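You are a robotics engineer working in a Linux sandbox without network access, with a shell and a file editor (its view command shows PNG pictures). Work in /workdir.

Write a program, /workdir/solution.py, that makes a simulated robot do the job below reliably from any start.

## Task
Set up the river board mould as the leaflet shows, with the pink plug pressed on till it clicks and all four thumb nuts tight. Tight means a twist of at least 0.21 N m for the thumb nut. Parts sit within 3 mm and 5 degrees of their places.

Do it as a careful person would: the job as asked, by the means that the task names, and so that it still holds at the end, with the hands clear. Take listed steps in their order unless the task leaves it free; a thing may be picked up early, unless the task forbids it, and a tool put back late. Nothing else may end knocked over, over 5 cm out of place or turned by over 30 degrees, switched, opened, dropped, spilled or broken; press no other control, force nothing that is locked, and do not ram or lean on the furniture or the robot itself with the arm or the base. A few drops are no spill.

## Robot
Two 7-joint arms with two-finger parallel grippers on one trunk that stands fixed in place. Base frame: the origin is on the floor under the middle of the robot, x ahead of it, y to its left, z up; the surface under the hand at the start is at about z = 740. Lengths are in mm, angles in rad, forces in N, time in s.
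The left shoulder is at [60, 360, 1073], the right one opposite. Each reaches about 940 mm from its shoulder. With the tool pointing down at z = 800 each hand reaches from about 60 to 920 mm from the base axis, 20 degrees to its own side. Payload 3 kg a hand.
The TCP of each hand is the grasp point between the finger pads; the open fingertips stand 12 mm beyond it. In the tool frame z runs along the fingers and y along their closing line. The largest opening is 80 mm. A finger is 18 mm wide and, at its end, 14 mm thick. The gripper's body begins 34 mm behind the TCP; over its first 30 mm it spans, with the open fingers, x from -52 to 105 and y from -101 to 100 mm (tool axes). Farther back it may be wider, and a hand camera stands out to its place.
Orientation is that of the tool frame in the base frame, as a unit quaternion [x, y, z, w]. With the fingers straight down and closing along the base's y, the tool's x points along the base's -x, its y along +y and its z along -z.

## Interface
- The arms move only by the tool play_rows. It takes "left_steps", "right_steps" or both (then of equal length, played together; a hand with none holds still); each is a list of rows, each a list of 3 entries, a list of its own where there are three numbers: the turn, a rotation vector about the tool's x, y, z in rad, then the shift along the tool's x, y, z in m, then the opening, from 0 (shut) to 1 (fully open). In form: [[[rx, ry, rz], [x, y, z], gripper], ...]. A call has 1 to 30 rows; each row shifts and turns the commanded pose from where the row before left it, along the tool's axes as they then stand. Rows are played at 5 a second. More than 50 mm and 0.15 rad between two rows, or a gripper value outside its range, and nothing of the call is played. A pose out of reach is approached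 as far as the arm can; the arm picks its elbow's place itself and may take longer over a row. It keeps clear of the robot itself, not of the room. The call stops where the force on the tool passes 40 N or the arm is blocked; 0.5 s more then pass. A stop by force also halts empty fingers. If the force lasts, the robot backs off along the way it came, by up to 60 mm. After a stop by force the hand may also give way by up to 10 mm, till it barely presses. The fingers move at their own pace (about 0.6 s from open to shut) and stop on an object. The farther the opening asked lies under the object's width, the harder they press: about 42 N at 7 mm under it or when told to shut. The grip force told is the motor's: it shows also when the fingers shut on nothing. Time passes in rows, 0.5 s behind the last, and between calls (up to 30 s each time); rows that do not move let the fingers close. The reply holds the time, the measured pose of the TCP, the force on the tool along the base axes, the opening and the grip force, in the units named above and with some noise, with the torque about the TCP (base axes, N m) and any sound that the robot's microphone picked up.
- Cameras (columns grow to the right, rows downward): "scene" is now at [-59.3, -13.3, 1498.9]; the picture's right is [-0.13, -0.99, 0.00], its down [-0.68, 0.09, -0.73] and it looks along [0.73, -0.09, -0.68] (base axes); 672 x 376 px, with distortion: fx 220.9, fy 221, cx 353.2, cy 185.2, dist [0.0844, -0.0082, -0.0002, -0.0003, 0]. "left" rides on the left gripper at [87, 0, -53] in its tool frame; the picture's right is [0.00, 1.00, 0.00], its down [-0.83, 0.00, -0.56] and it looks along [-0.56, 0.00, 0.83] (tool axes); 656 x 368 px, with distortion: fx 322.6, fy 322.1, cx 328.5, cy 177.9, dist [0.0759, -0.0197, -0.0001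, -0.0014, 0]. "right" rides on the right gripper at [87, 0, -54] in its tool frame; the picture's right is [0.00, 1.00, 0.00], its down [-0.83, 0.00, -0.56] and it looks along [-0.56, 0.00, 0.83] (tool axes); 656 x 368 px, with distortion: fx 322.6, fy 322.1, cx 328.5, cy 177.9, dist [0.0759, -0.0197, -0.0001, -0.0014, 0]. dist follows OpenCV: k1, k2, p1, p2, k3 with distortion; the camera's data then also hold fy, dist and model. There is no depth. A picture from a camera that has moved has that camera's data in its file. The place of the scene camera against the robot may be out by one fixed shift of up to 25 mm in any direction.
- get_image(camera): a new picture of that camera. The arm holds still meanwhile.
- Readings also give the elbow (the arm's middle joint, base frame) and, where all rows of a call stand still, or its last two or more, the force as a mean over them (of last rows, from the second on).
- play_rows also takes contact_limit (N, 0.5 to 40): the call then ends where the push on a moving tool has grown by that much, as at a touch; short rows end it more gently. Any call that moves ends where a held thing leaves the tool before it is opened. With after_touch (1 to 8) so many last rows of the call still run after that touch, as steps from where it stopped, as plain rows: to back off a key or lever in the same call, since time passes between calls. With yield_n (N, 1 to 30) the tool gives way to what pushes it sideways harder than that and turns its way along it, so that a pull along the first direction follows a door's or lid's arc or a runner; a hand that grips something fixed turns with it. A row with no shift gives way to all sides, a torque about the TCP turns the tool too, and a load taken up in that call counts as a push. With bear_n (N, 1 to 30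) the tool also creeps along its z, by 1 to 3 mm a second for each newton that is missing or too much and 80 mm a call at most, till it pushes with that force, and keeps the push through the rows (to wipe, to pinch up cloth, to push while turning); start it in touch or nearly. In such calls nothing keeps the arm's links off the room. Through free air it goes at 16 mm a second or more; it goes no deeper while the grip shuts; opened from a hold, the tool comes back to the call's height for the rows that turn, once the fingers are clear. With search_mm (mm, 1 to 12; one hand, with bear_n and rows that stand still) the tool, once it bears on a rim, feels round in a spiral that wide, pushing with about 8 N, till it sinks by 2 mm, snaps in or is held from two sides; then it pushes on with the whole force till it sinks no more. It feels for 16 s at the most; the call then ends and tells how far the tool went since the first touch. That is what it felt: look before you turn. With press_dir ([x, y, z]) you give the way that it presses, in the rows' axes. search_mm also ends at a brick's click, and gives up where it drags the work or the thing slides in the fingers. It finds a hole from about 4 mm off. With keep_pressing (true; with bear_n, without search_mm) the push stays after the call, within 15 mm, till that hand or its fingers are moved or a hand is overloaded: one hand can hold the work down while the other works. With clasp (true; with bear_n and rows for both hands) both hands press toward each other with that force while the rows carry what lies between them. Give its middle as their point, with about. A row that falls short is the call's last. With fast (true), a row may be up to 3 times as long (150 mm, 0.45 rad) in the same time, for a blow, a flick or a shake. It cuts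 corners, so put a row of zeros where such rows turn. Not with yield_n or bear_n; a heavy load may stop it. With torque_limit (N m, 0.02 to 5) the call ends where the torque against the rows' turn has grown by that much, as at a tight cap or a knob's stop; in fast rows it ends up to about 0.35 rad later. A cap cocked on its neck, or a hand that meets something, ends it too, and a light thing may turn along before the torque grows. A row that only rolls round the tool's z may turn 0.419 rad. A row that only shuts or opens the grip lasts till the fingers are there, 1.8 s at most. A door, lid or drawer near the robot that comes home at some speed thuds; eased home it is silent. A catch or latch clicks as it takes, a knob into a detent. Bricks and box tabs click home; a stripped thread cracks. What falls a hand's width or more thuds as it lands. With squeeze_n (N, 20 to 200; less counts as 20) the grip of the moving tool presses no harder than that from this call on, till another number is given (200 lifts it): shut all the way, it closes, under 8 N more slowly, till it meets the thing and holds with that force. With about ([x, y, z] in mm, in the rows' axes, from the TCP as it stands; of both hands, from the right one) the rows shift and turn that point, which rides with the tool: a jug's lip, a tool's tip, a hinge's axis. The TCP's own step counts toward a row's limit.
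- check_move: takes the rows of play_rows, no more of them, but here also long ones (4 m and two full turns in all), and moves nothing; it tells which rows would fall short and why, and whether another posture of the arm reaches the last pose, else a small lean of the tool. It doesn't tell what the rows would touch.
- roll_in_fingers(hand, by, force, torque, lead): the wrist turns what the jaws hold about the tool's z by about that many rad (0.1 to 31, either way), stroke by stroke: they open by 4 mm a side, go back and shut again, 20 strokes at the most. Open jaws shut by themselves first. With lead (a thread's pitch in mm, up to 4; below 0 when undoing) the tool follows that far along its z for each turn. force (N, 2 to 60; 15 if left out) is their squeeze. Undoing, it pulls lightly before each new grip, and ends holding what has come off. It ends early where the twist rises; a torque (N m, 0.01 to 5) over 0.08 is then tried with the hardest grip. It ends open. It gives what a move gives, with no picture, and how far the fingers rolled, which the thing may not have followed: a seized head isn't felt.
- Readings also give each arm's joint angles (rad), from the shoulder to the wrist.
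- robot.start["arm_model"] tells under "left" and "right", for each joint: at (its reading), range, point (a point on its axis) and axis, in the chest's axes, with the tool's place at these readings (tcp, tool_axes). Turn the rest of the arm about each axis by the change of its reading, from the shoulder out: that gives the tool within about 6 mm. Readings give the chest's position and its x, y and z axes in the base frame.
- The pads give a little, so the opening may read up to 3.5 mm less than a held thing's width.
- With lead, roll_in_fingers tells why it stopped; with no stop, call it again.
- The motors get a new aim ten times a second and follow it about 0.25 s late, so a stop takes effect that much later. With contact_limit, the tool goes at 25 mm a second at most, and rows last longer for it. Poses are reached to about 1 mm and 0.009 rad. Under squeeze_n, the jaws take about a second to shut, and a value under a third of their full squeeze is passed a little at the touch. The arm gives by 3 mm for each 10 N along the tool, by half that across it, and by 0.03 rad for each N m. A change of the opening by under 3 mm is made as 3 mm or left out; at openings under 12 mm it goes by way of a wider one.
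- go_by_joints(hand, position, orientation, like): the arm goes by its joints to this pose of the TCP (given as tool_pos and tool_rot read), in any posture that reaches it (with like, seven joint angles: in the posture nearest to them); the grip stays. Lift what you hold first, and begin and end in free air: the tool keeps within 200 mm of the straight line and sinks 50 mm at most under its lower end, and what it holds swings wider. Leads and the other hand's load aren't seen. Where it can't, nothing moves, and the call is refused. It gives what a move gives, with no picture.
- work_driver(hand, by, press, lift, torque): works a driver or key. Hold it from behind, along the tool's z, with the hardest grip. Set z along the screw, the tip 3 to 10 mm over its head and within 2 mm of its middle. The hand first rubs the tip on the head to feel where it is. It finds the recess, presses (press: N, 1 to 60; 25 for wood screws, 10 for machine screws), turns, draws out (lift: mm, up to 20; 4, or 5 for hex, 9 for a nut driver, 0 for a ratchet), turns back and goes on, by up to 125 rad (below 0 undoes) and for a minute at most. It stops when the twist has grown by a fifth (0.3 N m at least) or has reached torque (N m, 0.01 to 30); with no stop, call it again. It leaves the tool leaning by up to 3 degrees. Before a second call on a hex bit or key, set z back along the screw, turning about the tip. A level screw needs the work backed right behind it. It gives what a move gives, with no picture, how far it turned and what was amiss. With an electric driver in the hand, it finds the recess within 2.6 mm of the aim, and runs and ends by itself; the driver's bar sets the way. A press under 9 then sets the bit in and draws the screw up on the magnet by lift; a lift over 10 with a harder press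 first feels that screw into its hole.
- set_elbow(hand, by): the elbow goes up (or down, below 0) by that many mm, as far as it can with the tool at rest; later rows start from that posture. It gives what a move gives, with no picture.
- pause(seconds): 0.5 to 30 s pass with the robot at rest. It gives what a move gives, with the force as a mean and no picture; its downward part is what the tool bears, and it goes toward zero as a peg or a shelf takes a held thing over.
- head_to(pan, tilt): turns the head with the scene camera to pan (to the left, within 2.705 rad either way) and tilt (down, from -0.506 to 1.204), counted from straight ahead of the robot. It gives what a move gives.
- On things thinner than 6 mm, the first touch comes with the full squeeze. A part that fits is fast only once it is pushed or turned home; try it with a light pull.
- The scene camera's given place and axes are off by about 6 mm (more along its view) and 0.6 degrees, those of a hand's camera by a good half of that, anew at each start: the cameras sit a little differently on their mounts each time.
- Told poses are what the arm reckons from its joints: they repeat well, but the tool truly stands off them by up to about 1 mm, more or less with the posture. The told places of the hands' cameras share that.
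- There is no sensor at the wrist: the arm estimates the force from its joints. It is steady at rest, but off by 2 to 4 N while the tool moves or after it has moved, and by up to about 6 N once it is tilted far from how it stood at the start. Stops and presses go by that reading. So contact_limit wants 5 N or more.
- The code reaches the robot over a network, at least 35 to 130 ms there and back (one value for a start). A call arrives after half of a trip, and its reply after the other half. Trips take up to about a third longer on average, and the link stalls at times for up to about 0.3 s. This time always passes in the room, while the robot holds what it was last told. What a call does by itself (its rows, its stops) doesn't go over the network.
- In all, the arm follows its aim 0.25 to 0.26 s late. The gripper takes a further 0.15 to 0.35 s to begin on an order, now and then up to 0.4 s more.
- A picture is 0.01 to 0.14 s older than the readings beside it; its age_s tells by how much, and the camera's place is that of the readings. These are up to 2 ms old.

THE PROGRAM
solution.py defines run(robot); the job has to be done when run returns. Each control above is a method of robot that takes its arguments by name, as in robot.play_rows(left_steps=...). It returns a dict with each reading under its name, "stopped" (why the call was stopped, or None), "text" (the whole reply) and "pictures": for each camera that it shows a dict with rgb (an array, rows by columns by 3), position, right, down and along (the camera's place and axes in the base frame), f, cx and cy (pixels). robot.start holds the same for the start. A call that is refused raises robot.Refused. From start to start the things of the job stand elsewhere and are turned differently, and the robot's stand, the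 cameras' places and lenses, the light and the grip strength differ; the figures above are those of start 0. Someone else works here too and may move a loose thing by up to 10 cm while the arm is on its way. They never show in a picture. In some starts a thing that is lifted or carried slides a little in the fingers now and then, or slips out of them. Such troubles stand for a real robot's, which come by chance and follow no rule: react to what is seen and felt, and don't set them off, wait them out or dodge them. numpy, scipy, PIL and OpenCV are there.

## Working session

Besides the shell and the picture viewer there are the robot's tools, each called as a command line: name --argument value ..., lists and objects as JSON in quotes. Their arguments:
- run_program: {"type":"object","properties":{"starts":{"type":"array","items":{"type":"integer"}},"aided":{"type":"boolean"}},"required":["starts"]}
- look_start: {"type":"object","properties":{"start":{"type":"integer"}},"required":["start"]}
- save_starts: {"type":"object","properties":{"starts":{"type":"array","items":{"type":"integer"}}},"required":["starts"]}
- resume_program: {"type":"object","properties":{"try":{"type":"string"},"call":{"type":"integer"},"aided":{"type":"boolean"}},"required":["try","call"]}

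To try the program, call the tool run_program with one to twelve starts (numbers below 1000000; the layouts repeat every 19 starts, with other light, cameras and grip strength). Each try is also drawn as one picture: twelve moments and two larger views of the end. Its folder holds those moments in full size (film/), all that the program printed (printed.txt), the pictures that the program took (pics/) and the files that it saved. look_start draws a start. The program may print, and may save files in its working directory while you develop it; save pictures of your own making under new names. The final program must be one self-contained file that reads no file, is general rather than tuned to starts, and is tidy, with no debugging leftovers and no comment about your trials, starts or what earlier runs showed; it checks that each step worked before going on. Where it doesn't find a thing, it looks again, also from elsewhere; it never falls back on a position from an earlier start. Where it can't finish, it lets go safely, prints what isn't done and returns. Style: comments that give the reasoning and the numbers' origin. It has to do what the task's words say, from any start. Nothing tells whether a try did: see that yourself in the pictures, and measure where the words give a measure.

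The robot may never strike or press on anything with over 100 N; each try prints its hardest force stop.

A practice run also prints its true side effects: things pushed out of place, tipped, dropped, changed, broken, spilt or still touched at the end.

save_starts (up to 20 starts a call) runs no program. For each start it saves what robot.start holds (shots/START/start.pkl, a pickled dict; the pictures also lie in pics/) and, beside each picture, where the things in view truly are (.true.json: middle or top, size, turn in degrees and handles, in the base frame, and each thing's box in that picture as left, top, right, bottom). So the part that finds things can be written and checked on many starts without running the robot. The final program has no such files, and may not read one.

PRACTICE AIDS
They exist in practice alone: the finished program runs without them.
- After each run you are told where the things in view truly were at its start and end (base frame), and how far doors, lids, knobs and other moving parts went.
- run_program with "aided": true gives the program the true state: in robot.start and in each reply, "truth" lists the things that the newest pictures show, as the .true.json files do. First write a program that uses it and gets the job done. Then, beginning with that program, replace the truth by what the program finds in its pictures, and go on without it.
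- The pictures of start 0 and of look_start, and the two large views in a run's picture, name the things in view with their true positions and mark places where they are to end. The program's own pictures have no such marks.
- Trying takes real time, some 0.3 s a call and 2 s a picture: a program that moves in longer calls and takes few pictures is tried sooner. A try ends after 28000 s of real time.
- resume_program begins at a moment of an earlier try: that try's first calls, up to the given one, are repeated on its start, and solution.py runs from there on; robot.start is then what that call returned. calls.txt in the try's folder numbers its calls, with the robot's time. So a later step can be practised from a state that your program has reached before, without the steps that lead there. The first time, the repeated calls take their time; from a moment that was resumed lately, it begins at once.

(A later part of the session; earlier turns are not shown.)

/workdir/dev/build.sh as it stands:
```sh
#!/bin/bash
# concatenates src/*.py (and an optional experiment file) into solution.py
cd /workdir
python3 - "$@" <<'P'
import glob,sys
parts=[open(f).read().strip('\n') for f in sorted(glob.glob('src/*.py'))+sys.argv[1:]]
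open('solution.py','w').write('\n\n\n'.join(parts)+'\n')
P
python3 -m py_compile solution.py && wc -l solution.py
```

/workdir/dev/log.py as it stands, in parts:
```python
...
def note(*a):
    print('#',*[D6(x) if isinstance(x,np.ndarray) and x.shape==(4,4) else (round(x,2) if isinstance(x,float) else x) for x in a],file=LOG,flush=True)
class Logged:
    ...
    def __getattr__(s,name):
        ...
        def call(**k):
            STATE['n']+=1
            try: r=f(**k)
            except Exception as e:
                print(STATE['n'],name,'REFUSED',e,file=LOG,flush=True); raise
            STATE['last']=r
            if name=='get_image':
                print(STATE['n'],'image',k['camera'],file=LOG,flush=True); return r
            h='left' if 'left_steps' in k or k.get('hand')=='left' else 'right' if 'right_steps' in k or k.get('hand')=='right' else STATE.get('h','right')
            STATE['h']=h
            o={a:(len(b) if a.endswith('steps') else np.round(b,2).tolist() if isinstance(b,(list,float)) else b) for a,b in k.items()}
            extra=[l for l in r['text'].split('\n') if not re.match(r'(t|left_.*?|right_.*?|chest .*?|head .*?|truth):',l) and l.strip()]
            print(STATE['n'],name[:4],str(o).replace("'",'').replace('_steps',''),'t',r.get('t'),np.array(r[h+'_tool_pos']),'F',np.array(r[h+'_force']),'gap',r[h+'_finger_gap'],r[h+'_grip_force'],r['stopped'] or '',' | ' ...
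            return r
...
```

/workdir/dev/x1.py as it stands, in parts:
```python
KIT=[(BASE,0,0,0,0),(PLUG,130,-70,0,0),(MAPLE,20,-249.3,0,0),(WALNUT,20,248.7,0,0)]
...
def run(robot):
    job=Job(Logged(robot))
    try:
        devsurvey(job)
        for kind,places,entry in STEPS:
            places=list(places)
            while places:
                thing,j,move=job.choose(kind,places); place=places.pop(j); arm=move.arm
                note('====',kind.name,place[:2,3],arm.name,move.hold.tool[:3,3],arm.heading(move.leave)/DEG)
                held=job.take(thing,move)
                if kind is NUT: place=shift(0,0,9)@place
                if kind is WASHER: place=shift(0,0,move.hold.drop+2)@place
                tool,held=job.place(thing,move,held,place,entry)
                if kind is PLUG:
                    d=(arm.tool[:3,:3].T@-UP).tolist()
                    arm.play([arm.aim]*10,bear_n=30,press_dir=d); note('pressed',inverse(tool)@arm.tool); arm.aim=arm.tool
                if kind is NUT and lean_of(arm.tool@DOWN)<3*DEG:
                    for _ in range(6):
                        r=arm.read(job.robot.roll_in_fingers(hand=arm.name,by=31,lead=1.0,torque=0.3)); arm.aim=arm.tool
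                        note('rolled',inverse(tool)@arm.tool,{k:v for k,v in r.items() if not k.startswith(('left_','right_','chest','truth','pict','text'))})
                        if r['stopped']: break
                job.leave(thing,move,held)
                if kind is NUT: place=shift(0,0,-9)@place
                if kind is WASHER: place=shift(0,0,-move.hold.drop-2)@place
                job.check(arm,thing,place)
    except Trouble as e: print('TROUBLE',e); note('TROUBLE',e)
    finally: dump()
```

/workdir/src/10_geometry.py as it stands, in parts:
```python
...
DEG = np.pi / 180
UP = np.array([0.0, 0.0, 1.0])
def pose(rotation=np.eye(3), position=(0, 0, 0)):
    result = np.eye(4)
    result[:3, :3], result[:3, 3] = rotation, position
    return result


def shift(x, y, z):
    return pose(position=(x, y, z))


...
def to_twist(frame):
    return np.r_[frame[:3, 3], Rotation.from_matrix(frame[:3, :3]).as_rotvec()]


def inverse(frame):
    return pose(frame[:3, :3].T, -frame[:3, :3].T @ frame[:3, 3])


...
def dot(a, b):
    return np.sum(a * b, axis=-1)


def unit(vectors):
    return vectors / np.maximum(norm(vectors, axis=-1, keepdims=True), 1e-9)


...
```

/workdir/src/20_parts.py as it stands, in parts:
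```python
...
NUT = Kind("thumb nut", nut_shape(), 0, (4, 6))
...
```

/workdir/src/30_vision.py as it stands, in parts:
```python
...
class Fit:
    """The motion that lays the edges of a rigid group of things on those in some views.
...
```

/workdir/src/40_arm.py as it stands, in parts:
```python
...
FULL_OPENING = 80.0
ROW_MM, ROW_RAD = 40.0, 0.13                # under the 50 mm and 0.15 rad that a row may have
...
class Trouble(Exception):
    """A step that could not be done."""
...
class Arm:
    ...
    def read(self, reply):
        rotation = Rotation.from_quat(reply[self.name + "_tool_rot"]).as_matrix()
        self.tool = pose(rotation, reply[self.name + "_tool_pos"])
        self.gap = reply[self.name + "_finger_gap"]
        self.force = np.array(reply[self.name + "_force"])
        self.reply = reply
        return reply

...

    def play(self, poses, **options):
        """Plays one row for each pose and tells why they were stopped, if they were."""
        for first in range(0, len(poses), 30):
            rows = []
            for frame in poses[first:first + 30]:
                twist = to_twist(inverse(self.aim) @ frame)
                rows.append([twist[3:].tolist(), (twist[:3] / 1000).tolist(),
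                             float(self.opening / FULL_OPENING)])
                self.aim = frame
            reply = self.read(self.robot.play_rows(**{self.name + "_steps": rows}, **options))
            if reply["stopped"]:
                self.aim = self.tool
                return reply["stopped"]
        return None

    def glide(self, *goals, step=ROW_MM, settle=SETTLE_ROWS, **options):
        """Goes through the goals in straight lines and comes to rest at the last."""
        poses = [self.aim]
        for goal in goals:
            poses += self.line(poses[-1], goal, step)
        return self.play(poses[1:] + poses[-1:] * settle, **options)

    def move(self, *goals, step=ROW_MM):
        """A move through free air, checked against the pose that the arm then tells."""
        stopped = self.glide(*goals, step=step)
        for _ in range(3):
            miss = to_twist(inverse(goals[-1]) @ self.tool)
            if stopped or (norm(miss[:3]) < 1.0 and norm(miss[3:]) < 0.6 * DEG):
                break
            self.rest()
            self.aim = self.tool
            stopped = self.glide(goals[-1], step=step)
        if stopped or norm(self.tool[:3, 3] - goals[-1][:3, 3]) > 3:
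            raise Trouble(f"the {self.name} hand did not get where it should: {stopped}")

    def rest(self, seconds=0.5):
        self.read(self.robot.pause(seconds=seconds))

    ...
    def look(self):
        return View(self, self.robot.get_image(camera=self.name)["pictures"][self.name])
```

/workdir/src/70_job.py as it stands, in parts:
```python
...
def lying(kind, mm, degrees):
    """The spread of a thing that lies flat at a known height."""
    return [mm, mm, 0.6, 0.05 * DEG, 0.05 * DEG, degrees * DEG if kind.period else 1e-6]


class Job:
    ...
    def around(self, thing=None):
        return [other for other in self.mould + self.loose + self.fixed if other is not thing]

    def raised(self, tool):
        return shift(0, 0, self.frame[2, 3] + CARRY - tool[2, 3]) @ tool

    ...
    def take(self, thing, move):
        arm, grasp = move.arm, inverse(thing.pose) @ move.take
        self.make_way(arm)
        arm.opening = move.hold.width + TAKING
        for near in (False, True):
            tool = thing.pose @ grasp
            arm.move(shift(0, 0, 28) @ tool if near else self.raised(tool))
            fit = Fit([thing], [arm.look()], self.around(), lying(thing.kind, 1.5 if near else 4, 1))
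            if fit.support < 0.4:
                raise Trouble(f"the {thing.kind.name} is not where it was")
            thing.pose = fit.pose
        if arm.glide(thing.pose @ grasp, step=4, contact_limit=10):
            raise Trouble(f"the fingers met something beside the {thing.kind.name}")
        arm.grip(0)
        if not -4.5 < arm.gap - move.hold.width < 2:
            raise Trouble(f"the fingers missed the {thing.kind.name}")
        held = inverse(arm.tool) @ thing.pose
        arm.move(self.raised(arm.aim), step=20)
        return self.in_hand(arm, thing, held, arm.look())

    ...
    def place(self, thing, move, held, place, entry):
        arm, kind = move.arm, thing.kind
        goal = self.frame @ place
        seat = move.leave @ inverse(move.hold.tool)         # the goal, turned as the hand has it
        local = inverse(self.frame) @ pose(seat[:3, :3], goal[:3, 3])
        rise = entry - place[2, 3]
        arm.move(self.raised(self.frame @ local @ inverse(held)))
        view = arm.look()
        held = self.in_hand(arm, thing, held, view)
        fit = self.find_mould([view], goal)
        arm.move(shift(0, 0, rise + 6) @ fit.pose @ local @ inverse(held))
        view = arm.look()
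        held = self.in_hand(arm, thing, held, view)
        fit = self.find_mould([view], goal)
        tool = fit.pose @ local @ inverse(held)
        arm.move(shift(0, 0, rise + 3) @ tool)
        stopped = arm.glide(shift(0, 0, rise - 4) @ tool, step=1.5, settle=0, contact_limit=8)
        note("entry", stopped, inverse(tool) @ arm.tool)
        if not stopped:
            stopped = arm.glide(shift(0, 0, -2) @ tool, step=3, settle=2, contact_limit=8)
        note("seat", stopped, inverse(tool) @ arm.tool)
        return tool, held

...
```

```bash
cd /workdir; grep '^#' runs/009_start0/log.txt
```

```text
# right top   [-0.2   0.3   0.    0.09  0.24 -0.13]
# plain [ 0.    0.1   0.1  -0.02  0.23 -0.13] [-0.4 -1.6 -0.1]
# dith  [-0.3   0.7   0.1  -0.02  0.23 -0.13] [ 0.8 -0.3  0.1]
# servo 0 [ 0.    0.7   0.2   0.    0.   -0.02] [0. 0. 0.]
# servo 1 [-0.4  -0.3   0.1   0.    0.   -0.02] [ 0.  -0.7  0. ]
# servo 2 [ 0.7  -0.2   0.3   0.    0.   -0.02] [ 0.4 -0.4  0. ]
# servo 3 [-0.3  -0.1   0.4   0.    0.   -0.02] [-0.3 -0.2  0. ]
# servo 4 [-0.1   0.7   0.3   0.    0.   -0.02] [-0.  -0.1  0. ]
# servo 5 [-0.1  -0.4   0.4   0.    0.   -0.02] [ 0.1 -0.8  0. ]
# servo 6 [-0.2  -0.2   0.3   0.    0.   -0.02] [ 0.2 -0.4  0. ]
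# servo 7 [ 0.5   0.1   0.2   0.    0.   -0.02] [ 0.4 -0.2  0. ]
# servo 8 [-0.5   0.1   0.2   0.01 -0.11 -0.02] [-0.1 -0.3  0. ]
# after [ 0.7  -0.1   0.2   0.    0.   -0.02]
# right top   [-0.1   0.8  -0.2  -0.   -0.16 -0.16]
# plain [-0.3   0.5  -0.2  -0.   -0.16 -0.16] [ 0.5 -0.4  0.1]
# dith  [-0.2   0.4  -0.4  -0.08 -0.24 -0.16] [ 0.  -0.1  0.5]
# servo 0 [-0.2   0.1  -0.2   0.    0.   -0.08] [0. 0. 0.]
# servo 1 [ 0.6   0.    0.    0.    0.16 -0.08] [ 0.2 -0.1  0. ]
# servo 2 [-0.2   0.   -0.2   0.    0.16 -0.08] [-0.4 -0.1  0. ]
# servo 3 [-0.2  -0.2  -0.2   0.    0.16 -0.08] [-0.2 -0.1  0. ]
# servo 4 [-0.3  -0.2  -0.1   0.    0.16 -0.08] [0.  0.1 0. ]
# servo 5 [ 0.9   0.8   0.    0.    0.   -0.08] [0.3 0.3 0. ]
# servo 6 [-0.3  -0.2   0.1   0.    0.16 -0.08] [-0.6 -0.5  0. ]
# servo 7 [-0.2  -0.3  -0.3   0.    0.   -0.08] [-0.3 -0.3  0. ]
# servo 8 [-0.1  -0.4  -0.1   0.    0.   -0.08] [-0.1  0.   0. ]
# after [ 0.1   0.6   0.1   0.    0.   -0.08]
# right top   [-0.2   0.2   0.1   0.1  -0.    0.01]
# plain [-0.3  -0.1  -0.2   0.1  -0.    0.01] [ 0.2 -0.5  0.3]
# dith  [ 0.   -0.3  -0.1   0.1  -0.    0.01] [-0.4  0.1 -0.3]
# servo 0 [-0.4   0.1   0.4   0.1  -0.    0.01] [0. 0. 0.]
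# servo 1 [ 0.7   0.1   0.5   0.1  -0.    0.01] [ 0.4 -0.1  0. ]
# servo 2 [-0.3   0.2   0.2   0.1  -0.    0.01] [-0.3 -0.2  0. ]
# servo 3 [-0.4   0.2   0.4   0.1  -0.    0.01] [-0.  -0.4  0. ]
# servo 4 [-0.5  -0.8   0.4   0.1  -0.    0.01] [ 0.4 -0.6  0. ]
# servo 5 [ 0.5  -0.1   0.4   0.1  -0.    0.01] [0.9 0.2 0. ]
# servo 6 [-0.5   0.2   0.5   0.1  -0.    0.01] [0.4 0.3 0. ]
# servo 7 [ 0.6  -0.1   0.5   0.1  -0.    0.01] [0.9 0.1 0. ]
# servo 8 [-0.3   0.2   0.5   0.1  -0.    0.01] [0.3 0.2 0. ]
# after [ 0.6  -0.1   0.5   0.1  -0.    0.01]
# left top   [-0.2   0.7  -0.5  -0.    0.16 -0.08]
# plain [ 0.4   0.7   0.1  -0.    0.16 -0.08] [ 0.1 -2.1  1.7]
# dith  [ 0.3   0.7  -0.5  -0.    0.16 -0.08] [-0.8 -1.4  0.2]
# servo 0 [ 0.2   0.3  -0.4  -0.    0.16 -0.08] [0. 0. 0.]
# servo 1 [ 0.3   0.3  -0.4  -0.    0.16 -0.08] [-0.2 -0.3  0. ]
# servo 2 [-0.6   0.6  -0.2  -0.    0.16 -0.08] [-0.5 -0.6  0. ]
# servo 3 [ 0.2  -0.8  -0.4  -0.    0.16 -0.08] [ 0.1 -1.2  0. ]
# servo 4 [ 0.2   0.5   0.   -0.    0.16 -0.08] [-0.1 -0.4  0. ]
# servo 5 [ 0.2  -1.   -0.1  -0.    0.16 -0.08] [-0.3 -0.9  0. ]
# servo 6 [-0.8   0.    0.   -0.    0.16 -0.08] [-0.5  0.1  0. ]
# servo 7 [ 0.3   0.1  -0.1  -0.    0.16 -0.08] [0.3 0.1 0. ]
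# servo 8 [ 0.2   0.3   0.   -0.    0.16 -0.08] [-0.  0.  0.]
# after [-0.1   0.2  -0.2  -0.    0.16 -0.08]
# left top   [-0.4   0.7   0.   -0.17  0.03  0.11]
# plain [-0.6   0.6  -0.5  -0.17  0.03  0.11] [-0.4 -2.3 -3.8]
# dith  [-0.1   0.8  -0.2  -0.17  0.03  0.11] [ 0.5 -1.9 -0.8]
# servo 0 [-0.2   0.9   0.   -0.17  0.03  0.11] [0. 0. 0.]
# servo 1 [-0.3  -0.3  -0.1  -0.17  0.03  0.11] [ 0.2 -0.9  0. ]
# servo 2 [ 0.8  -0.4   0.   -0.17  0.03  0.11] [ 0.5 -0.6  0. ]
# servo 3 [-0.3  -0.2   0.2  -0.17  0.03  0.11] [-0.3 -0.2  0. ]
# servo 4 [-0.2   0.5   0.1  -0.17  0.03  0.11] [0. 0. 0.]
# servo 5 [-0.3  -0.2   0.3  -0.17  0.03  0.11] [ 0.2 -0.5  0. ]
# servo 6 [ 0.6  -0.4  -0.2  -0.17  0.03  0.11] [ 0.5 -0.3  0. ]
# servo 7 [-0.3   0.6   0.   -0.17  0.03  0.11] [-0.1  0.1  0. ]
# servo 8 [-0.4  -0.4   0.   -0.17  0.03  0.11] [ 0.2 -0.5  0. ]
# after [ 0.6   0.4   0.1  -0.17  0.03  0.11]
# left top   [-0.9   1.   -0.3   0.   -0.11 -0.23]
# plain [-0.4   0.7  -0.2   0.   -0.11 -0.23] [-2.  -0.9 -0.9]
# dith  [ 0.1   0.8  -0.1   0.   -0.11 -0.23] [ 0.6 -1.6 -2.8]
# servo 0 [ 0.    0.7  -0.1   0.   -0.11 -0.23] [0. 0. 0.]
# servo 1 [-0.3  -0.6  -0.1   0.   -0.11 -0.23] [ 0.  -0.7  0. ]
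# servo 2 [ 0.    0.5   0.    0.   -0.11 -0.23] [ 0.3 -0.1  0. ]
# servo 3 [ 0.2   0.5   0.2   0.   -0.11 -0.23] [ 0.3 -0.6  0. ]
# servo 4 [ 0.1  -0.5   0.2   0.   -0.11 -0.23] [ 0.1 -1.1  0. ]
# servo 5 [-0.2  -0.4   0.2   0.   -0.11 -0.23] [-0.  -0.6  0. ]
# servo 6 [ 0.1   0.6   0.2   0.   -0.11 -0.23] [ 0.2 -0.2  0. ]
# servo 7 [ 0.   -0.5   0.    0.   -0.11 -0.23] [ 0.1 -0.8  0. ]
# servo 8 [ 0.1   0.5   0.1   0.   -0.11 -0.23] [ 0.1 -0.3  0. ]
# after [-0.3  -0.2   0.2   0.   -0.11 -0.23]
```

View /workdir/runs/008_start0/film.png

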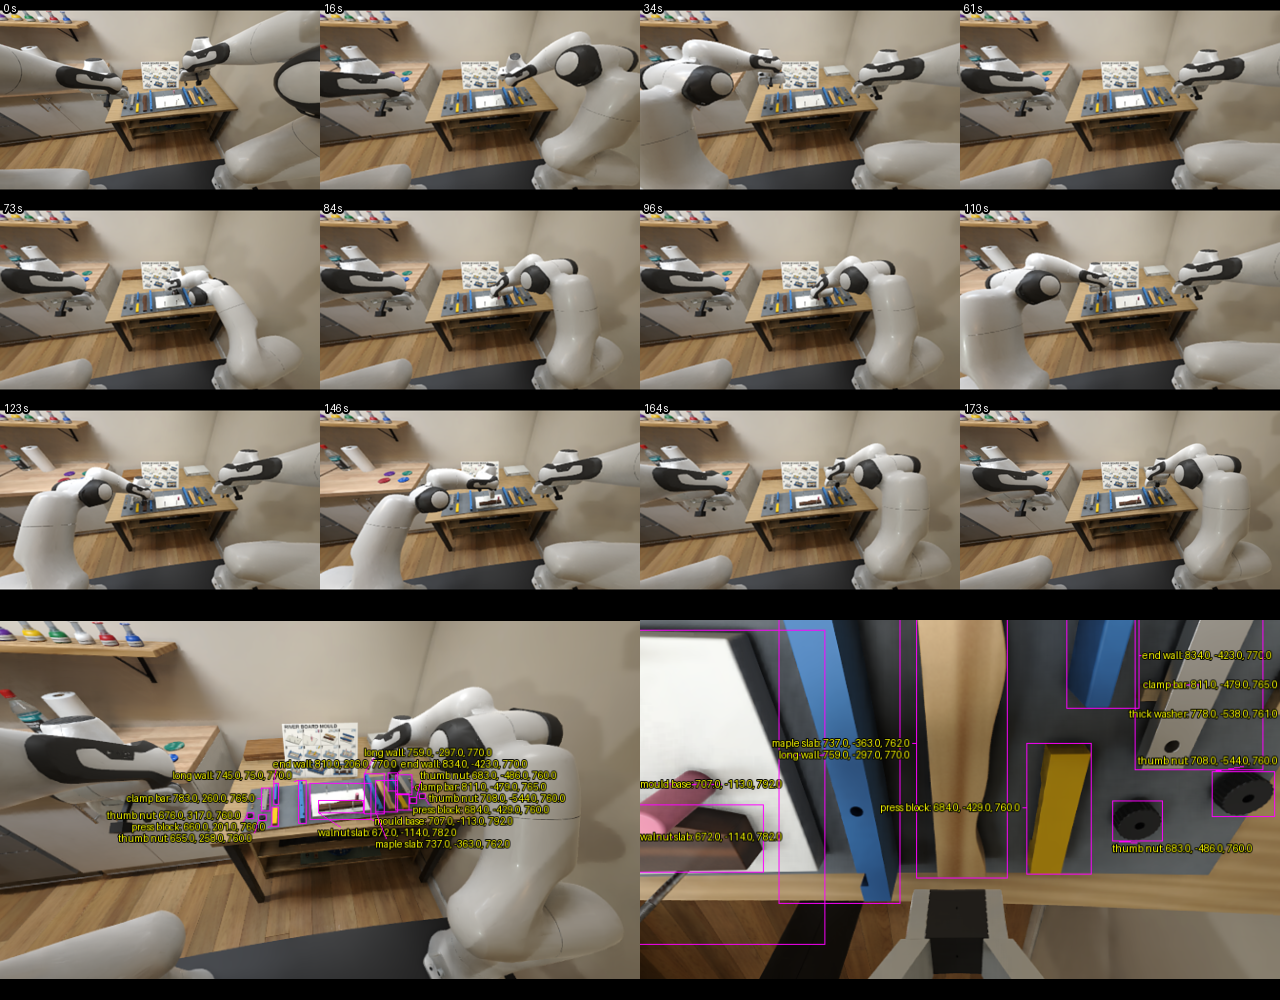

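```bash
cd /workdir; ls runs/008_start0/film; tail -5 runs/008_start0/calls.txt | cut -c1-300; cat runs/008_start0/printed.txt | cut -c1-300
```

```text
00_0s.png
01_16s.png
02_34s.png
03_61s.png
04_73s.png
05_84s.png
06_96s.png
07_110s.png
08_123s.png
09_146s.png
10_164s.png
11_173s.png
84 165.8 s play_rows
85 165.9 s get_image
86 168.8 s play_rows
87 170.7 s play_rows
88 172.6 s play_rows
TROUBLE the right hand did not get where it should: stopped in row 7 (right hand): the held thing left the tool; the commanded pose is now the measured one
```

```bash
cd /workdir; python3 - <<'E'
p='/workdir/src/40_arm.py'; s=open(p).read()
a=s.index('    def play(self'); b=s.index('    def glide(')
s=s[:a]+'''    def play(self, poses, **options):
        """Plays one row for each pose and tells why they were stopped, if they were."""
        for first in range(0, len(poses), 30):
            rows, start = [], self.aim
            for frame in poses[first:first + 30]:
                twist = to_twist(inverse(self.aim) @ frame)
                rows.append([twist[3:].tolist(), (twist[:3] / 1000).tolist(),
                             float(self.opening / FULL_OPENING)])
                self.aim = frame
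            reply = self.read(self.robot.play_rows(**{self.name + "_steps": rows}, **options))
            stopped = reply["stopped"]
            if stopped and "on the row's line" in stopped:
                way = unit(self.aim[:3, 3] - start[:3, 3])
                self.aim = shift(*way * dot(way, self.tool[:3, 3] - start[:3, 3])) @ start
            elif stopped or "bear_n" in options:
                self.aim = self.tool
            if stopped and "left the tool" in stopped:
                raise Trouble(f"the part slipped out of the {self.name} hand")
            if stopped:
                return stopped
        return None

'''+s[b:]
a=s.index('    def move(self'); b=s.index('    def rest(')
s=s[:a]+'''    def move(self, *goals, step=ROW_MM, exact=False):
        """A move through free air, corrected by the pose that the arm then tells.

        The joints stick and slip, so half a millimetre is as exact as it gets.
        """
        stopped = self.glide(*goals, step=step)
        for _ in range(4):
            miss = to_twist(inverse(goals[-1]) @ self.tool)
            if stopped or (norm(miss[:2]) < (0.5 if exact else 1.6) and abs(miss[2]) < 1.2
                           and norm(miss[3:]) < (0.25 if exact else 0.6) * DEG):
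                break
            self.aim = self.tool
            stopped = self.glide(goals[-1], step=step)
        if stopped or norm(self.tool[:3, 3] - goals[-1][:3, 3]) > 3:
            raise Trouble(f"the {self.name} hand did not get where it should: {stopped}")

'''+s[b:]
open(p,'w').write(s)
p='/workdir/src/70_job.py'; s=open(p).read()
s=s.replace("arm.move(shift(0, 0, rise + 3) @ tool)","arm.move(shift(0, 0, rise + 3) @ tool, exact=True)\n        note('hover', pose(tool[:3,:3]) @ inverse(tool) @ arm.tool @ inverse(pose(tool[:3,:3])))")
s=s.replace('note("entry", stopped, inverse(tool) @ arm.tool)','note("entry", bool(stopped), pose(tool[:3,:3]) @ inverse(tool) @ arm.tool @ inverse(pose(tool[:3,:3])))')
s=s.replace('note("seat", stopped, inverse(tool) @ arm.tool)','note("seat", bool(stopped), pose(tool[:3,:3]) @ inverse(tool) @ arm.tool @ inverse(pose(tool[:3,:3])))\n        if arm.tool[2,3]-tool[2,3]>3.5:\n            arm.play([arm.aim]*5,bear_n=12,search_mm=3,press_dir=(arm.tool[:3,:3].T@-UP).tolist())\n            note("searched", pose(tool[:3,:3]) @ inverse(tool) @ arm.tool @ inverse(pose(tool[:3,:3])))')
s=s.replace("arm.move(self.raised(arm.aim), step=20)","arm.move(shift(0, 0, 40) @ arm.aim, step=8)\n        arm.move(self.raised(arm.aim), step=20)")
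open(p,'w').write(s)
p='/workdir/dev/x1.py'; s=open(p).read()
s=s.replace("                held=job.take(thing,move)\n","""                for _ in range(3):
                    try: held=job.take(thing,move); break
                    except Trouble as e:
                        note('TROUBLE',e); arm.opening=move.hold.width+10; arm.move(job.raised(arm.aim)); g=inverse(thing.pose)@move.take
                        f=Fit([thing],[arm.look()],job.around(),lying(kind,8,3)); thing.pose=f.pose; move.take=f.pose@g
                else: raise Trouble('lost')
""")
s=s.replace("arm.aim=arm.tool\n                if kind is NUT and","arm.aim=arm.tool; arm.rest()\n                if kind is NUT and")
open(p,'w').write(s)
p='/workdir/dev/log.py'; s=open(p).read()
s=s.replace("|truth):',l) and l.strip()]","|truth):|.* joints allow|stopped in row',l) and l.strip()]").replace("r['stopped'] or ''","(r['stopped'] or '').replace('the force on the tool changed by as much as was asked; the commanded pose now lies on the row\\'s line, as far along as the tool got','TOUCH')")
open(p,'w').write(s)
E
dev/build.sh dev/log.py dev/x1.py
```

```text
987 solution.py
```

run_program --starts '[0]' --aided true

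```text
start 0: the program crashed; ended at 734 s after 357 calls; force stops 0; side effects: none; picture: runs/010_start0/film.png
truly, at the start (base frame, mm): mould base middle [707.0, -113.0, 792.0], turned -88.0 degrees; long wall middle [745.0, 75.0, 770.0], turned -178.0 degrees; end wall middle [810.0, 206.0, 770.0], turned -88.0 degrees; walnut slab middle [718.0, 136.0, 762.0], turned 2.0 degrees; press block middle [660.0, 201.0, 760.0], turned -88.0 degrees; clamp bar middle [783.0, 260.0, 765.0], turned -88.0 degrees; long wall middle [759.0, -297.0, 770.0], turned 2.0 degrees; end wall middle [834.0, -423.0, 770.0], turned -88.0 degrees; maple slab middle [736.0, -361.0, 762.0], turned -178.0 degrees; press block middle [684.0, -429.0, 760.0], turned -88.0 degrees; clamp bar middle [811.0, -479.0, 765.0], turned -88.0 degrees; thick washer middle [746.0, 317.0, 761.0], turned -88.0 degrees; thick washer middle [811.0, 319.0, 761.0], turned -88.0 degrees; thick washer middle [778.0, -538.0, 761.0], turned -88.0 degrees; thick washer middle [843.0, -536.0, 761.0], turned -88.0 degrees; thumb nut middle [655.0, 258.0, 760.0], turned 2.0 degrees
truly, at the end (base frame, mm): mould base middle [705.0, -113.0, 792.0], turned -88.0 degrees; long wall middle [638.0, -116.0, 790.0], turned -88.0 degrees; end wall middle [702.0, 3.0, 790.0], turned -88.0 degrees; walnut slab middle [671.0, -115.0, 782.0], turned -88.0 degrees; press block middle [705.0, -59.0, 800.0], turned -88.0 degrees; clamp bar middle [703.0, -58.0, 813.0], turned -88.0 degrees; long wall middle [773.0, -111.0, 790.0], turned 93.0 degrees; end wall middle [711.0, -230.0, 790.0], turned -88.0 degrees; maple slab middle [740.0, -112.0, 782.0], turned 92.0 degrees; press block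 middle [709.0, -168.0, 800.0], turned 93.0 degrees; clamp bar middle [707.0, -167.0, 813.0], turned -88.0 degrees; thick washer middle [636.0, -61.0, 819.0], turned -107.0 degrees; thick washer middle [640.0, -170.0, 819.0], turned 48.0 degrees; thumb nut middle [655.0, 258.0, 760.0], turned 2.0 degrees; thumb nut middle [676.0, 317.0, 760.0], turned 2.0 degrees; thumb nut middle [683.0, -486.0, 760.0], turned 2.0 degrees
Traceback (most recent call last):
  File "solution.py", line 963, in run
    thing,j,move=job.choose(kind,places); place=places.pop(j); arm=move.arm
                                                                   ^^^^^^^^
AttributeError: 'NoneType' object has no attribute 'arm'
```

```bash
cd /workdir; grep -E '^#|heard|search|roll' runs/010_start0/log.txt | tail -n +12 | cut -c1-500
```

```text
# base [ 0.29  0.5   0.99 -0.   -0.    0.07] [ 1.95  0.28 -0.5  -0.15 -0.29  0.28] [ 1.73  1.85 -1.36  0.01  0.3   0.34]
# ==== plug [  0. -90.] right [-0.32  0.   31.82] [ 12.07  -0.   -10.  ]
# hover [ 0.79 -0.39 13.57  0.27  0.37 -0.03]
# entry False [ 0.69 -0.49  6.77  0.27  0.37 -0.03]
# seat True [ 0.89 -0.39  1.47  0.27  0.37 -0.03]
46 play {right: 10, bear_n: 30, press_dir: [0.18, -0.0, 0.98]} t 98.4 [ 710.2 -203.   804.3] F [-9.9 -0.6 28.4] gap 16.9 42.3  heard: snap
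# pressed [-1.24 -0.39  0.07 -0.36 -0.45  0.1 ]
# check 0.88 [ 0.47 -0.   -0.83 -0.04 -0.07  0.  ]
# ==== walnut slab [-34.8   0. ] left [-0.48 -0.92 18.95] [-87.93   0.    -5.  ]
# hover [-0.31  0.01  2.26 -0.19  0.15 -0.02]
# entry True [ 0.59 -0.59  0.46 -0.19  0.15 -0.02]
# seat True [ 0.59 -0.59  0.46 -0.19  0.15 -0.02]
# check 1.0 [-0.64 -0.7   1.53  0.    0.1  -0.17]
# ==== maple slab [34.  0.] right [ 0.  3. 19.] [92.07 -0.    0.  ]
# TROUBLE the part slipped out of the right hand
# hover [ 0.4   0.07  2.72  0.08  0.19 -0.11]
# entry True [ 1.1   0.47  0.72  0.08  0.19 -0.11]
# seat True [ 1.1   0.47  0.72  0.08  0.19 -0.11]
# check 0.99 [ 1.26  0.03  1.01 -0.01 -0.01 -0.11]
# ==== long wall [67.  0.] right [ 0.  0. 35.] [92.07 -0.    0.  ]
# hover [ 0.03  0.21 64.88 -0.17  0.52  0.16]
# entry False [ 0.43 -0.09 57.98 -0.17  0.52  0.16]
# seat False [-0.47  0.61  0.58 -0.17  0.19  0.16]
# check 0.97 [-0.2   0.27  1.18 -0.    0.25  0.18]
# ==== long wall [-67.   0.] left [ 0.   0.  37.5] [-87.93   0.    -0.  ]
# hover [-0.28 -0.25 65.2  -0.12 -0.09  0.26]
# entry False [-0.28 -0.15 58.3  -0.12 -0.09  0.26]
# seat True [ 0.12 -0.55  2.3  -0.12 -0.09  0.26]
# check 0.98 [ 0.05  0.33  1.59 -0.02  0.04  0.16]
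# ==== end wall [  0. 116.] left [ 0.  0. 35.] [ 2.07 -0.   -0.  ]
# hover [ 0.36 -0.25 39.    0.1   0.2  -0.07]
# entry False [ 0.16 -0.45 31.7   0.1   0.2  -0.07]
# seat True [ 1.26 -0.95  4.6   0.   -0.49  0.04]
168 play {left: 5, bear_n: 12, search_mm: 3, press_dir: [-0.02, -0.0, 1.0]} t 343.4 [700.2   4.7 807.6] F [ 0.4 -3.4  4.2] gap 11.1 41.7  the left tool went since the first touch: [-4.0, 2.5, -0.1]
# searched [-2.64  1.35  3.9  -0.2  -1.18  1.08]
# check 0.97 [-0.1   1.08  1.99 -0.03 -0.21  0.52]
# ==== end wall [   0. -116.] right [-20.   0.  35.] [ 2.07 -0.   -0.  ]
# hover [-0.03  0.18 39.42 -0.22  0.02 -0.03]
# entry False [-0.13  0.18 32.42 -0.22  0.02 -0.03]
# seat True [-1.63  0.68 14.32 -0.11  0.25  0.2 ]
195 play {right: 5, bear_n: 12, search_mm: 3, press_dir: [-0.02, -0.0, 1.0]} t 407.1 [ 686.9 -231.1  817.2] F [1.7 8.3 5.4] gap 11.2 42.4  the right tool went since the first touch: [-5.0, -2.1, -1.3]
# searched [-5.63 -1.82 12.62 -0.03  1.18 -1.52]
# check 0.97 [ 0.56 -0.61  0.7   0.01 -0.01 -0.07]
# ==== press block [ 0. 55.] left [ 0.  0. 16.] [ 2.07 -0.   -0.  ]
# hover [-0.19 -0.15 19.16  0.1   0.06  0.01]
# entry False [-0.19 -0.15 11.96  0.1   0.06  0.01]
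# seat False [ 0.81 -0.75  1.56 -0.   -0.52  0.13]
# check 0.99 [ 0.63 -0.43  0.87  0.02 -0.19 -0.1 ]
# ==== press block [  0. -55.] right [20.  0. 16.] [182.07   0.     0.  ]
# hover [ 0.54 -0.03 19.19  0.03  0.24  0.11]
# entry False [ 0.74 -0.03 12.69  0.03  0.24  0.11]
# seat False [ 0.74  0.07  1.29 -0.09  0.35  0.23]
# check 1.0 [ 1.86 -0.02  0.03  0.02  0.03  0.77]
# ==== clamp bar [ 0. 55.] left [ 0.  0. 14.] [ 2.07 -0.   -0.  ]
# hover [-0.    0.39 29.42  0.3   0.27 -0.12]
# entry False [-0.3   0.39 21.82  0.3   0.27  0.11]
# seat True [0.1  0.39 4.22 0.3  0.39 0.11]
268 play {left: 5, bear_n: 12, search_mm: 3, press_dir: [-0.04, -0.0, 1.0]} t 549.3 [704.1 -57.9 822.5] F [ 0.5 -1.2 -1.5] gap 23.4 42.6 stopped in row 5 (left hand): it sank and bears again, or is held from two sides; the commanded pose is now the measured one the left tool went since the first touch: [-1.0, 0.8, 0.0]
# searched [-0.4   1.09  1.92  0.3  -0.07 -0.58]
# check 0.98 [-0.78  1.14  0.33 -0.   -0.25 -0.57]
# ==== clamp bar [  0. -55.] right [-20.   0.  14.] [ 2.07 -0.   -0.  ]
# TROUBLE the part slipped out of the right hand
# hover [-0.37  0.28 28.38  0.22 -0.09  0.06]
# entry False [-0.37  0.28 21.98  0.22 -0.09  0.06]
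# seat False [0.13 0.48 0.28 0.1  0.14 0.06]
# check 0.99 [ 0.25  0.68  0.29  0.01 -0.13  0.01]
# ==== washer [-67.  55.] left [0. 0. 9.] [-17.93   0.    -0.  ]
# hover [-0.44  0.49 12.75  0.25 -0.05 -0.08]
# entry False [-0.24  0.49  5.95  0.25 -0.05 -0.08]
# seat False [ 0.26  0.49 -1.65  0.25 -0.05 -0.08]
# check 0.89 [ 0.4   0.53  0.06  0.   -0.    0.  ]
# ==== washer [-67. -55.] right [0.65 0.   8.95] [132.07  -0.     5.  ]
# hover [-0.39  0.   12.15  0.4  -0.35  0.06]
# entry False [-0.09  0.2   5.15  0.4  -0.35  0.06]
# seat False [-0.19 -0.1  -1.35  0.4  -0.35  0.06]
# check 0.7 [-0.46  0.39  0.21  0.    0.    0.  ]
```

```bash
cd /workdir; awk '/==== end wall/{p=1} /==== press/{p=0} p' runs/010_start0/log.txt | cut -c1-230 | grep -v image; sed -n '/^# pressed/,+6p' runs/010_start0/log.txt | cut -c1-200; grep -B3 -A3 TROUBLE runs/010_start0/log.txt | cut -c1-200
```

```text
# ==== end wall [  0. 116.] left [ 0.  0. 35.] [ 2.07 -0.   -0.  ]
151 play {left: 17} t 300.8 [810.1 206.8 886.9] F [-3. -2. -1.] gap 22.3 0.0  
  fit 48 take end wall 1 sup 0.98 n 118 [-0.6   0.06  0.6   0.   -0.   -0.06] +- [0.16 0.08 0.33 0.05 0.05 0.09] 0.0s
153 play {left: 6} t 302.8 [809.4 207.2 815.2] F [-0.1 -0.9  0. ] gap 22.3 0.0  
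  fit 49 take end wall 1 sup 0.92 n 118 [-0.48 -0.09  0.71  0.   -0.01  0.02] +- [0.14 0.06 0.2  0.05 0.05 0.06] 0.0s
155 play {left: 11, contact_limit: 10} t 305.8 [808.8 207.2 787.9] F [-1.  -0.7 -1.1] gap 22.3 0.0  
156 play {left: 5} t 307.9 [808.8 207.2 787.9] F [-1.1 -0.7 -1.1] gap 11.1 42.7  
157 play {left: 9} t 310.5 [808.5 207.  827.6] F [ 0.6 -1.9 -2.2] gap 11.1 41.4  
158 play {left: 7} t 312.5 [808.6 207.2 886.8] F [-1.  -1.3 -1.6] gap 11.1 42.8  
  fit 50 in_hand end wall 1 sup 0.97 n 66 [-0.14  0.63 -1.35  0.25 -0.16 -0.03] +- [0.12 0.09 0.47 0.16 0.4  0.11] 0.0s
160 play {left: 10} t 315.3 [700.9   2.6 887.3] F [-0.6 -2.5 -1.5] gap 11.1 42.0  
  fit 51 in_hand end wall 1 sup 0.95 n 66 [ 0.03  0.05 -0.49  0.   -0.2  -0.04] +- [0.13 0.1  0.48 0.15 0.43 0.11] 0.0s
  fit 52 find_mould mould base 6 sup 0.97 n 522 [ 0.11  0.15 -0.34  0.   -0.05  0.08] +- [0.09 0.05 0.13 0.05 0.07 0.03] 0.3s
162 play {left: 6} t 317.6 [701.6   2.7 845.1] F [-3.7  0.  -3. ] gap 11.1 42.5  
  fit 53 in_hand end wall 1 sup 0.95 n 66 [ 0.63 -0.02 -0.46  0.15 -1.26  0.03] +- [0.13 0.1  0.47 0.18 0.38 0.14] 0.0s
  fit 54 find_mould mould base 6 sup 0.97 n 355 [ 0.4   0.26 -0.11 -0.02 -0.12 -0.13] +- [0.07 0.06 0.1  0.06 0.06 0.05] 0.2s
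164 play {left: 5} t 319.7 [702.2   3.1 842.5] F [-0.9 -2.1 -1.1] gap 11.1 41.9  
165 play {left: 5} t 321.3 [703.2   3.1 842.7] F [-1.5  0.6 -0.8] gap 11.1 42.4  
# hover [ 0.36 -0.25 39.    0.1   0.2  -0.07]
166 play {left: 5, contact_limit: 8} t 322.9 [703.    2.9 835.4] F [-0.3 -0.2  0.1] gap 11.1 42.1  
# entry False [ 0.16 -0.45 31.7   0.1   0.2  -0.07]
167 play {left: 14, contact_limit: 8} t 326.1 [704.1   2.4 808.3] F [-2.  -1.9 -0.3] gap 11.1 41.9 stopped in row 13 (left hand): TOUCH 
# seat True [ 1.26 -0.95  4.6   0.   -0.49  0.04]
168 play {left: 5, bear_n: 12, search_mm: 3, press_dir: [-0.02, -0.0, 1.0]} t 343.4 [700.2   4.7 807.6] F [ 0.4 -3.4  4.2] gap 11.1 41.7  the left tool went since the first touch: [-4.0, 2.5, -0.1]
# searched [-2.64  1.35  3.9  -0.2  -1.18  1.08]
169 play {left: 5} t 345.6 [700.    4.6 807.7] F [ 0.1 -2.  -1.3] gap 18.1 0.2  
170 play {left: 11} t 348.5 [699.6   5.9 883.4] F [ 0.   0.5 -2.6] gap 18.1 0.0  
171 play {left: 5} t 350.1 [700.4   5.  888. ] F [-0.8 -0.9 -1.9] gap 18.1 0.1  
  fit 55 find_mould mould base 6 sup 0.89 n 551 [-1.04  0.92  0.57  0.05 -0.03  0.25] +- [0.11 0.08 0.17 0.07 0.08 0.05] 0.2s
  fit 56 check end wall 1 sup 0.97 n 92 [-0.1   1.08  1.99 -0.03 -0.21  0.52] +- [0.3  0.19 0.46 0.3  0.26 0.09] 0.0s
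# check 0.97 [-0.1   1.08  1.99 -0.03 -0.21  0.52]
# ==== end wall [   0. -116.] right [-20.   0.  35.] [ 2.07 -0.   -0.  ]
173 play {left: 18} t 354.9 [ 443.   450.9 1035.5] F [ 1.2 -2.5 -2. ] gap 18.1 0.1  
174 play {left: 5} t 356.5 [ 439.9  449.7 1032.9] F [ 0.8 -1.1  0.6] gap 18.1 0.0  
175 play {right: 15} t 360.2 [ 814.5 -423.6  889.6] F [0.  0.2 0.8] gap 21.8 0.1  
176 play {right: 5} t 361.9 [ 813.8 -424.8  887.4] F [ 0.6 -0.1  0.3] gap 21.8 0.0  
  fit 57 take end wall 1 sup 0.98 n 118 [-0.48  0.56  0.29  0.   -0.    0.21] +- [0.22 0.08 0.41 0.05 0.05 0.1 ] 0.0s
178 play {right: 6} t 363.9 [ 812.9 -424.   815.7] F [-0.3 -0.1 -0.1] gap 21.8 0.2  
  fit 58 take end wall 1 sup 0.89 n 110 [-0.25 -0.05  0.39  0.   -0.    0.05] +- [0.46 0.07 0.51 0.05 0.05 0.09] 0.0s
180 play {right: 11, contact_limit: 10} t 366.9 [ 812.6 -423.8  788.5] F [ 1.4 -1.2  1.6] gap 21.8 0.1  
181 play {right: 5} t 369.0 [ 812.6 -423.8  788.5] F [ 1.3 -1.4  1.7] gap 11.1 41.7  
182 play {right: 9} t 371.4 [ 812.8 -423.8  828.1] F [-0.2  0.9 -1. ] gap 11.1 41.8  
183 play {right: 7} t 373.4 [ 812.9 -424.1  887.8] F [ 0.5 -0.2 -1. ] gap 11.1 42.0  
  fit 59 in_hand end wall 1 sup 0.92 n 54 [ 0.33  0.59 -1.7   0.27  0.59  0.27] +- [0.28 0.14 0.56 0.21 0.68 0.24] 0.0s
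185 play {right: 10} t 376.3 [ 692.5 -229.6  889.4] F [-0.1 -0.7 -0.5] gap 11.1 41.7  
186 play {right: 5} t 377.9 [ 691.3 -229.3  887.6] F [ 0.2  0.6 -1. ] gap 11.1 42.0  
  fit 60 in_hand end wall 1 sup 0.90 n 54 [ 0.37  0.   -0.65 -0.04 -0.21 -0.04] +- [0.26 0.13 0.58 0.19 0.64 0.22] 0.0s
  fit 61 find_mould mould base 7 sup 0.89 n 821 [-0.53  0.66 -0.21  0.07 -0.1   0.36] +- [0.07 0.06 0.12 0.05 0.05 0.03] 0.4s
188 play {right: 6} t 380.3 [ 691.  -229.3  846.7] F [ 0.2 -0.2  0.3] gap 11.1 41.7  
  fit 62 in_hand end wall 1 sup 0.96 n 56 [ 1.11 -0.04 -0.1  -0.05 -1.21  0.17] +- [0.23 0.12 0.61 0.21 0.73 0.21] 0.0s
  fit 63 find_mould mould base 7 sup 0.87 n 573 [-0.46  0.28 -0.16  0.06 -0.18  0.32] +- [0.06 0.06 0.1  0.05 0.05 0.04] 0.3s
190 play {right: 5} t 382.4 [ 692.5 -229.3  844.3] F [0.2 0.  3.2] gap 11.1 41.9  
191 play {right: 5} t 384.1 [ 692.4 -229.3  844.5] F [ 1.5 -0.1  4.3] gap 11.1 41.5  
192 play {right: 5} t 385.7 [ 692.5 -229.1  844. ] F [-0.4 -1.1  4.8] gap 11.1 42.2  
# hover [-0.03  0.18 39.42 -0.22  0.02 -0.03]
193 play {right: 5, contact_limit: 8} t 387.4 [ 692.4 -229.1  837. ] F [-1.2  0.1  6.6] gap 11.1 42.2  
# entry False [-0.13  0.18 32.42 -0.22  0.02 -0.03]
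194 play {right: 14, contact_limit: 8} t 389.9 [ 690.9 -228.6  818.9] F [-2.9  0.4  1.9] gap 11.2 41.7 stopped in row 9 (right hand): TOUCH 
# seat True [-1.63  0.68 14.32 -0.11  0.25  0.2 ]
195 play {right: 5, bear_n: 12, search_mm: 3, press_dir: [-0.02, -0.0, 1.0]} t 407.1 [ 686.9 -231.1  817.2] F [1.7 8.3 5.4] gap 11.2 42.4  the right tool went since the first touch: [-5.0, -2.1, -1.3]
# searched [-5.63 -1.82 12.62 -0.03  1.18 -1.52]
196 play {right: 5} t 409.6 [ 686.8 -231.   817.3] F [ 0.2 -0.3  0.2] gap 18.3 0.1  
197 play {right: 10} t 412.2 [ 686.  -235.5  884.9] F [ 1.2  0.9 -0.3] gap 18.3 0.0  
198 play {right: 5} t 413.9 [ 686.4 -231.5  888. ] F [-1.   0.1 -0.5] gap 18.3 0.0  
  fit 64 find_mould mould base 7 sup 0.74 n 822 [-1.78 -0.08  0.34  0.04  0.    0.22] +- [0.07 0.06 0.12 0.05 0.07 0.03] 0.5s
  fit 65 check end wall 1 sup 0.97 n 90 [ 0.56 -0.61  0.7   0.01 -0.01 -0.07] +- [0.43 0.19 0.5  0.3  0.24 0.09] 0.0s
# check 0.97 [ 0.56 -0.61  0.7   0.01 -0.01 -0.07]
# pressed [-1.24 -0.39  0.07 -0.36 -0.45  0.1 ]
47 paus {seconds: 0.5} t 99.5 [ 710.3 -203.   804.2] F [-10.4  -0.7  26.9] gap 16.9 42.0  
48 play {right: 5} t 102.8 [ 710.3 -203.   804.3] F [-0.3  0.3 -0.9] gap 24.0 0.0  
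49 play {right: 11} t 105.7 [ 710.7 -203.5  871.1] F [0.5 0.  0.3] gap 24.0 0.0  
50 play {right: 6} t 107.5 [ 710.6 -202.4  888.3] F [-0.7  0.5 -2. ] gap 24.0 0.0  
51 image right
  fit 7 find_mould mould base 1 sup 0.97 n 319 [-0.64 -0.35  0.41  0.04  0.05  0.1 ] +- [0.06 0.07 0.17 0.04 0.07 0.04] 0.1s
79 play {right: 12, contact_limit: 10} t 164.8 [ 736.4 -358.   772.8] F [0.5 0.6 1.5] gap 46.0 0.0  
80 play {right: 5} t 166.8 [ 736.4 -358.   772.9] F [0.8 0.3 1. ] gap 36.3 41.8  
81 play {right: 9} t 168.7 [ 736.2 -358.3  812.2] F [ 0.6 -0.3  0.6] gap 26.2 0.1 stopped in row 8 (right hand): the held thing left the tool; the commanded pose is now the measured one 
# TROUBLE the part slipped out of the right hand
82 play {right: 6} t 170.6 [ 736.3 -358.3  888.1] F [-0.2  1.   0.1] gap 46.4 0.1  
83 image right
  fit 20 run maple slab 1 sup 0.95 n 127 [ 4.02 -1.44  0.19  0.    0.    2.16] +- [0.38 0.04 0.3  0.05 0.05 0.05] 0.1s
--
279 play {right: 11, contact_limit: 10} t 572.1 [ 791.  -479.3  774.7] F [ 0.8 -0.4  0.6] gap 34.0 0.0  
280 play {right: 5} t 574.2 [ 791.  -479.6  774.8] F [ 1.  -0.3 -0.6] gap 23.4 42.0  
281 play {right: 9} t 575.6 [ 790.9 -479.7  809.9] F [ 0.3  0.2 -0.8] gap 0.0 32.2 stopped in row 5 (right hand): the held thing left the tool; the commanded pose is now the measured one 
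# TROUBLE the part slipped out of the right hand
282 play {right: 6} t 577.4 [ 791.4 -479.2  887.8] F [ 0.  -0.5  0. ] gap 34.0 0.2  
283 image right
  fit 95 run clamp bar 1 sup 0.99 n 172 [-1.55  0.02 -0.39 -0.    0.    0.3 ] +- [0.1  0.04 0.25 0.05 0.05 0.05] 0.1s
```

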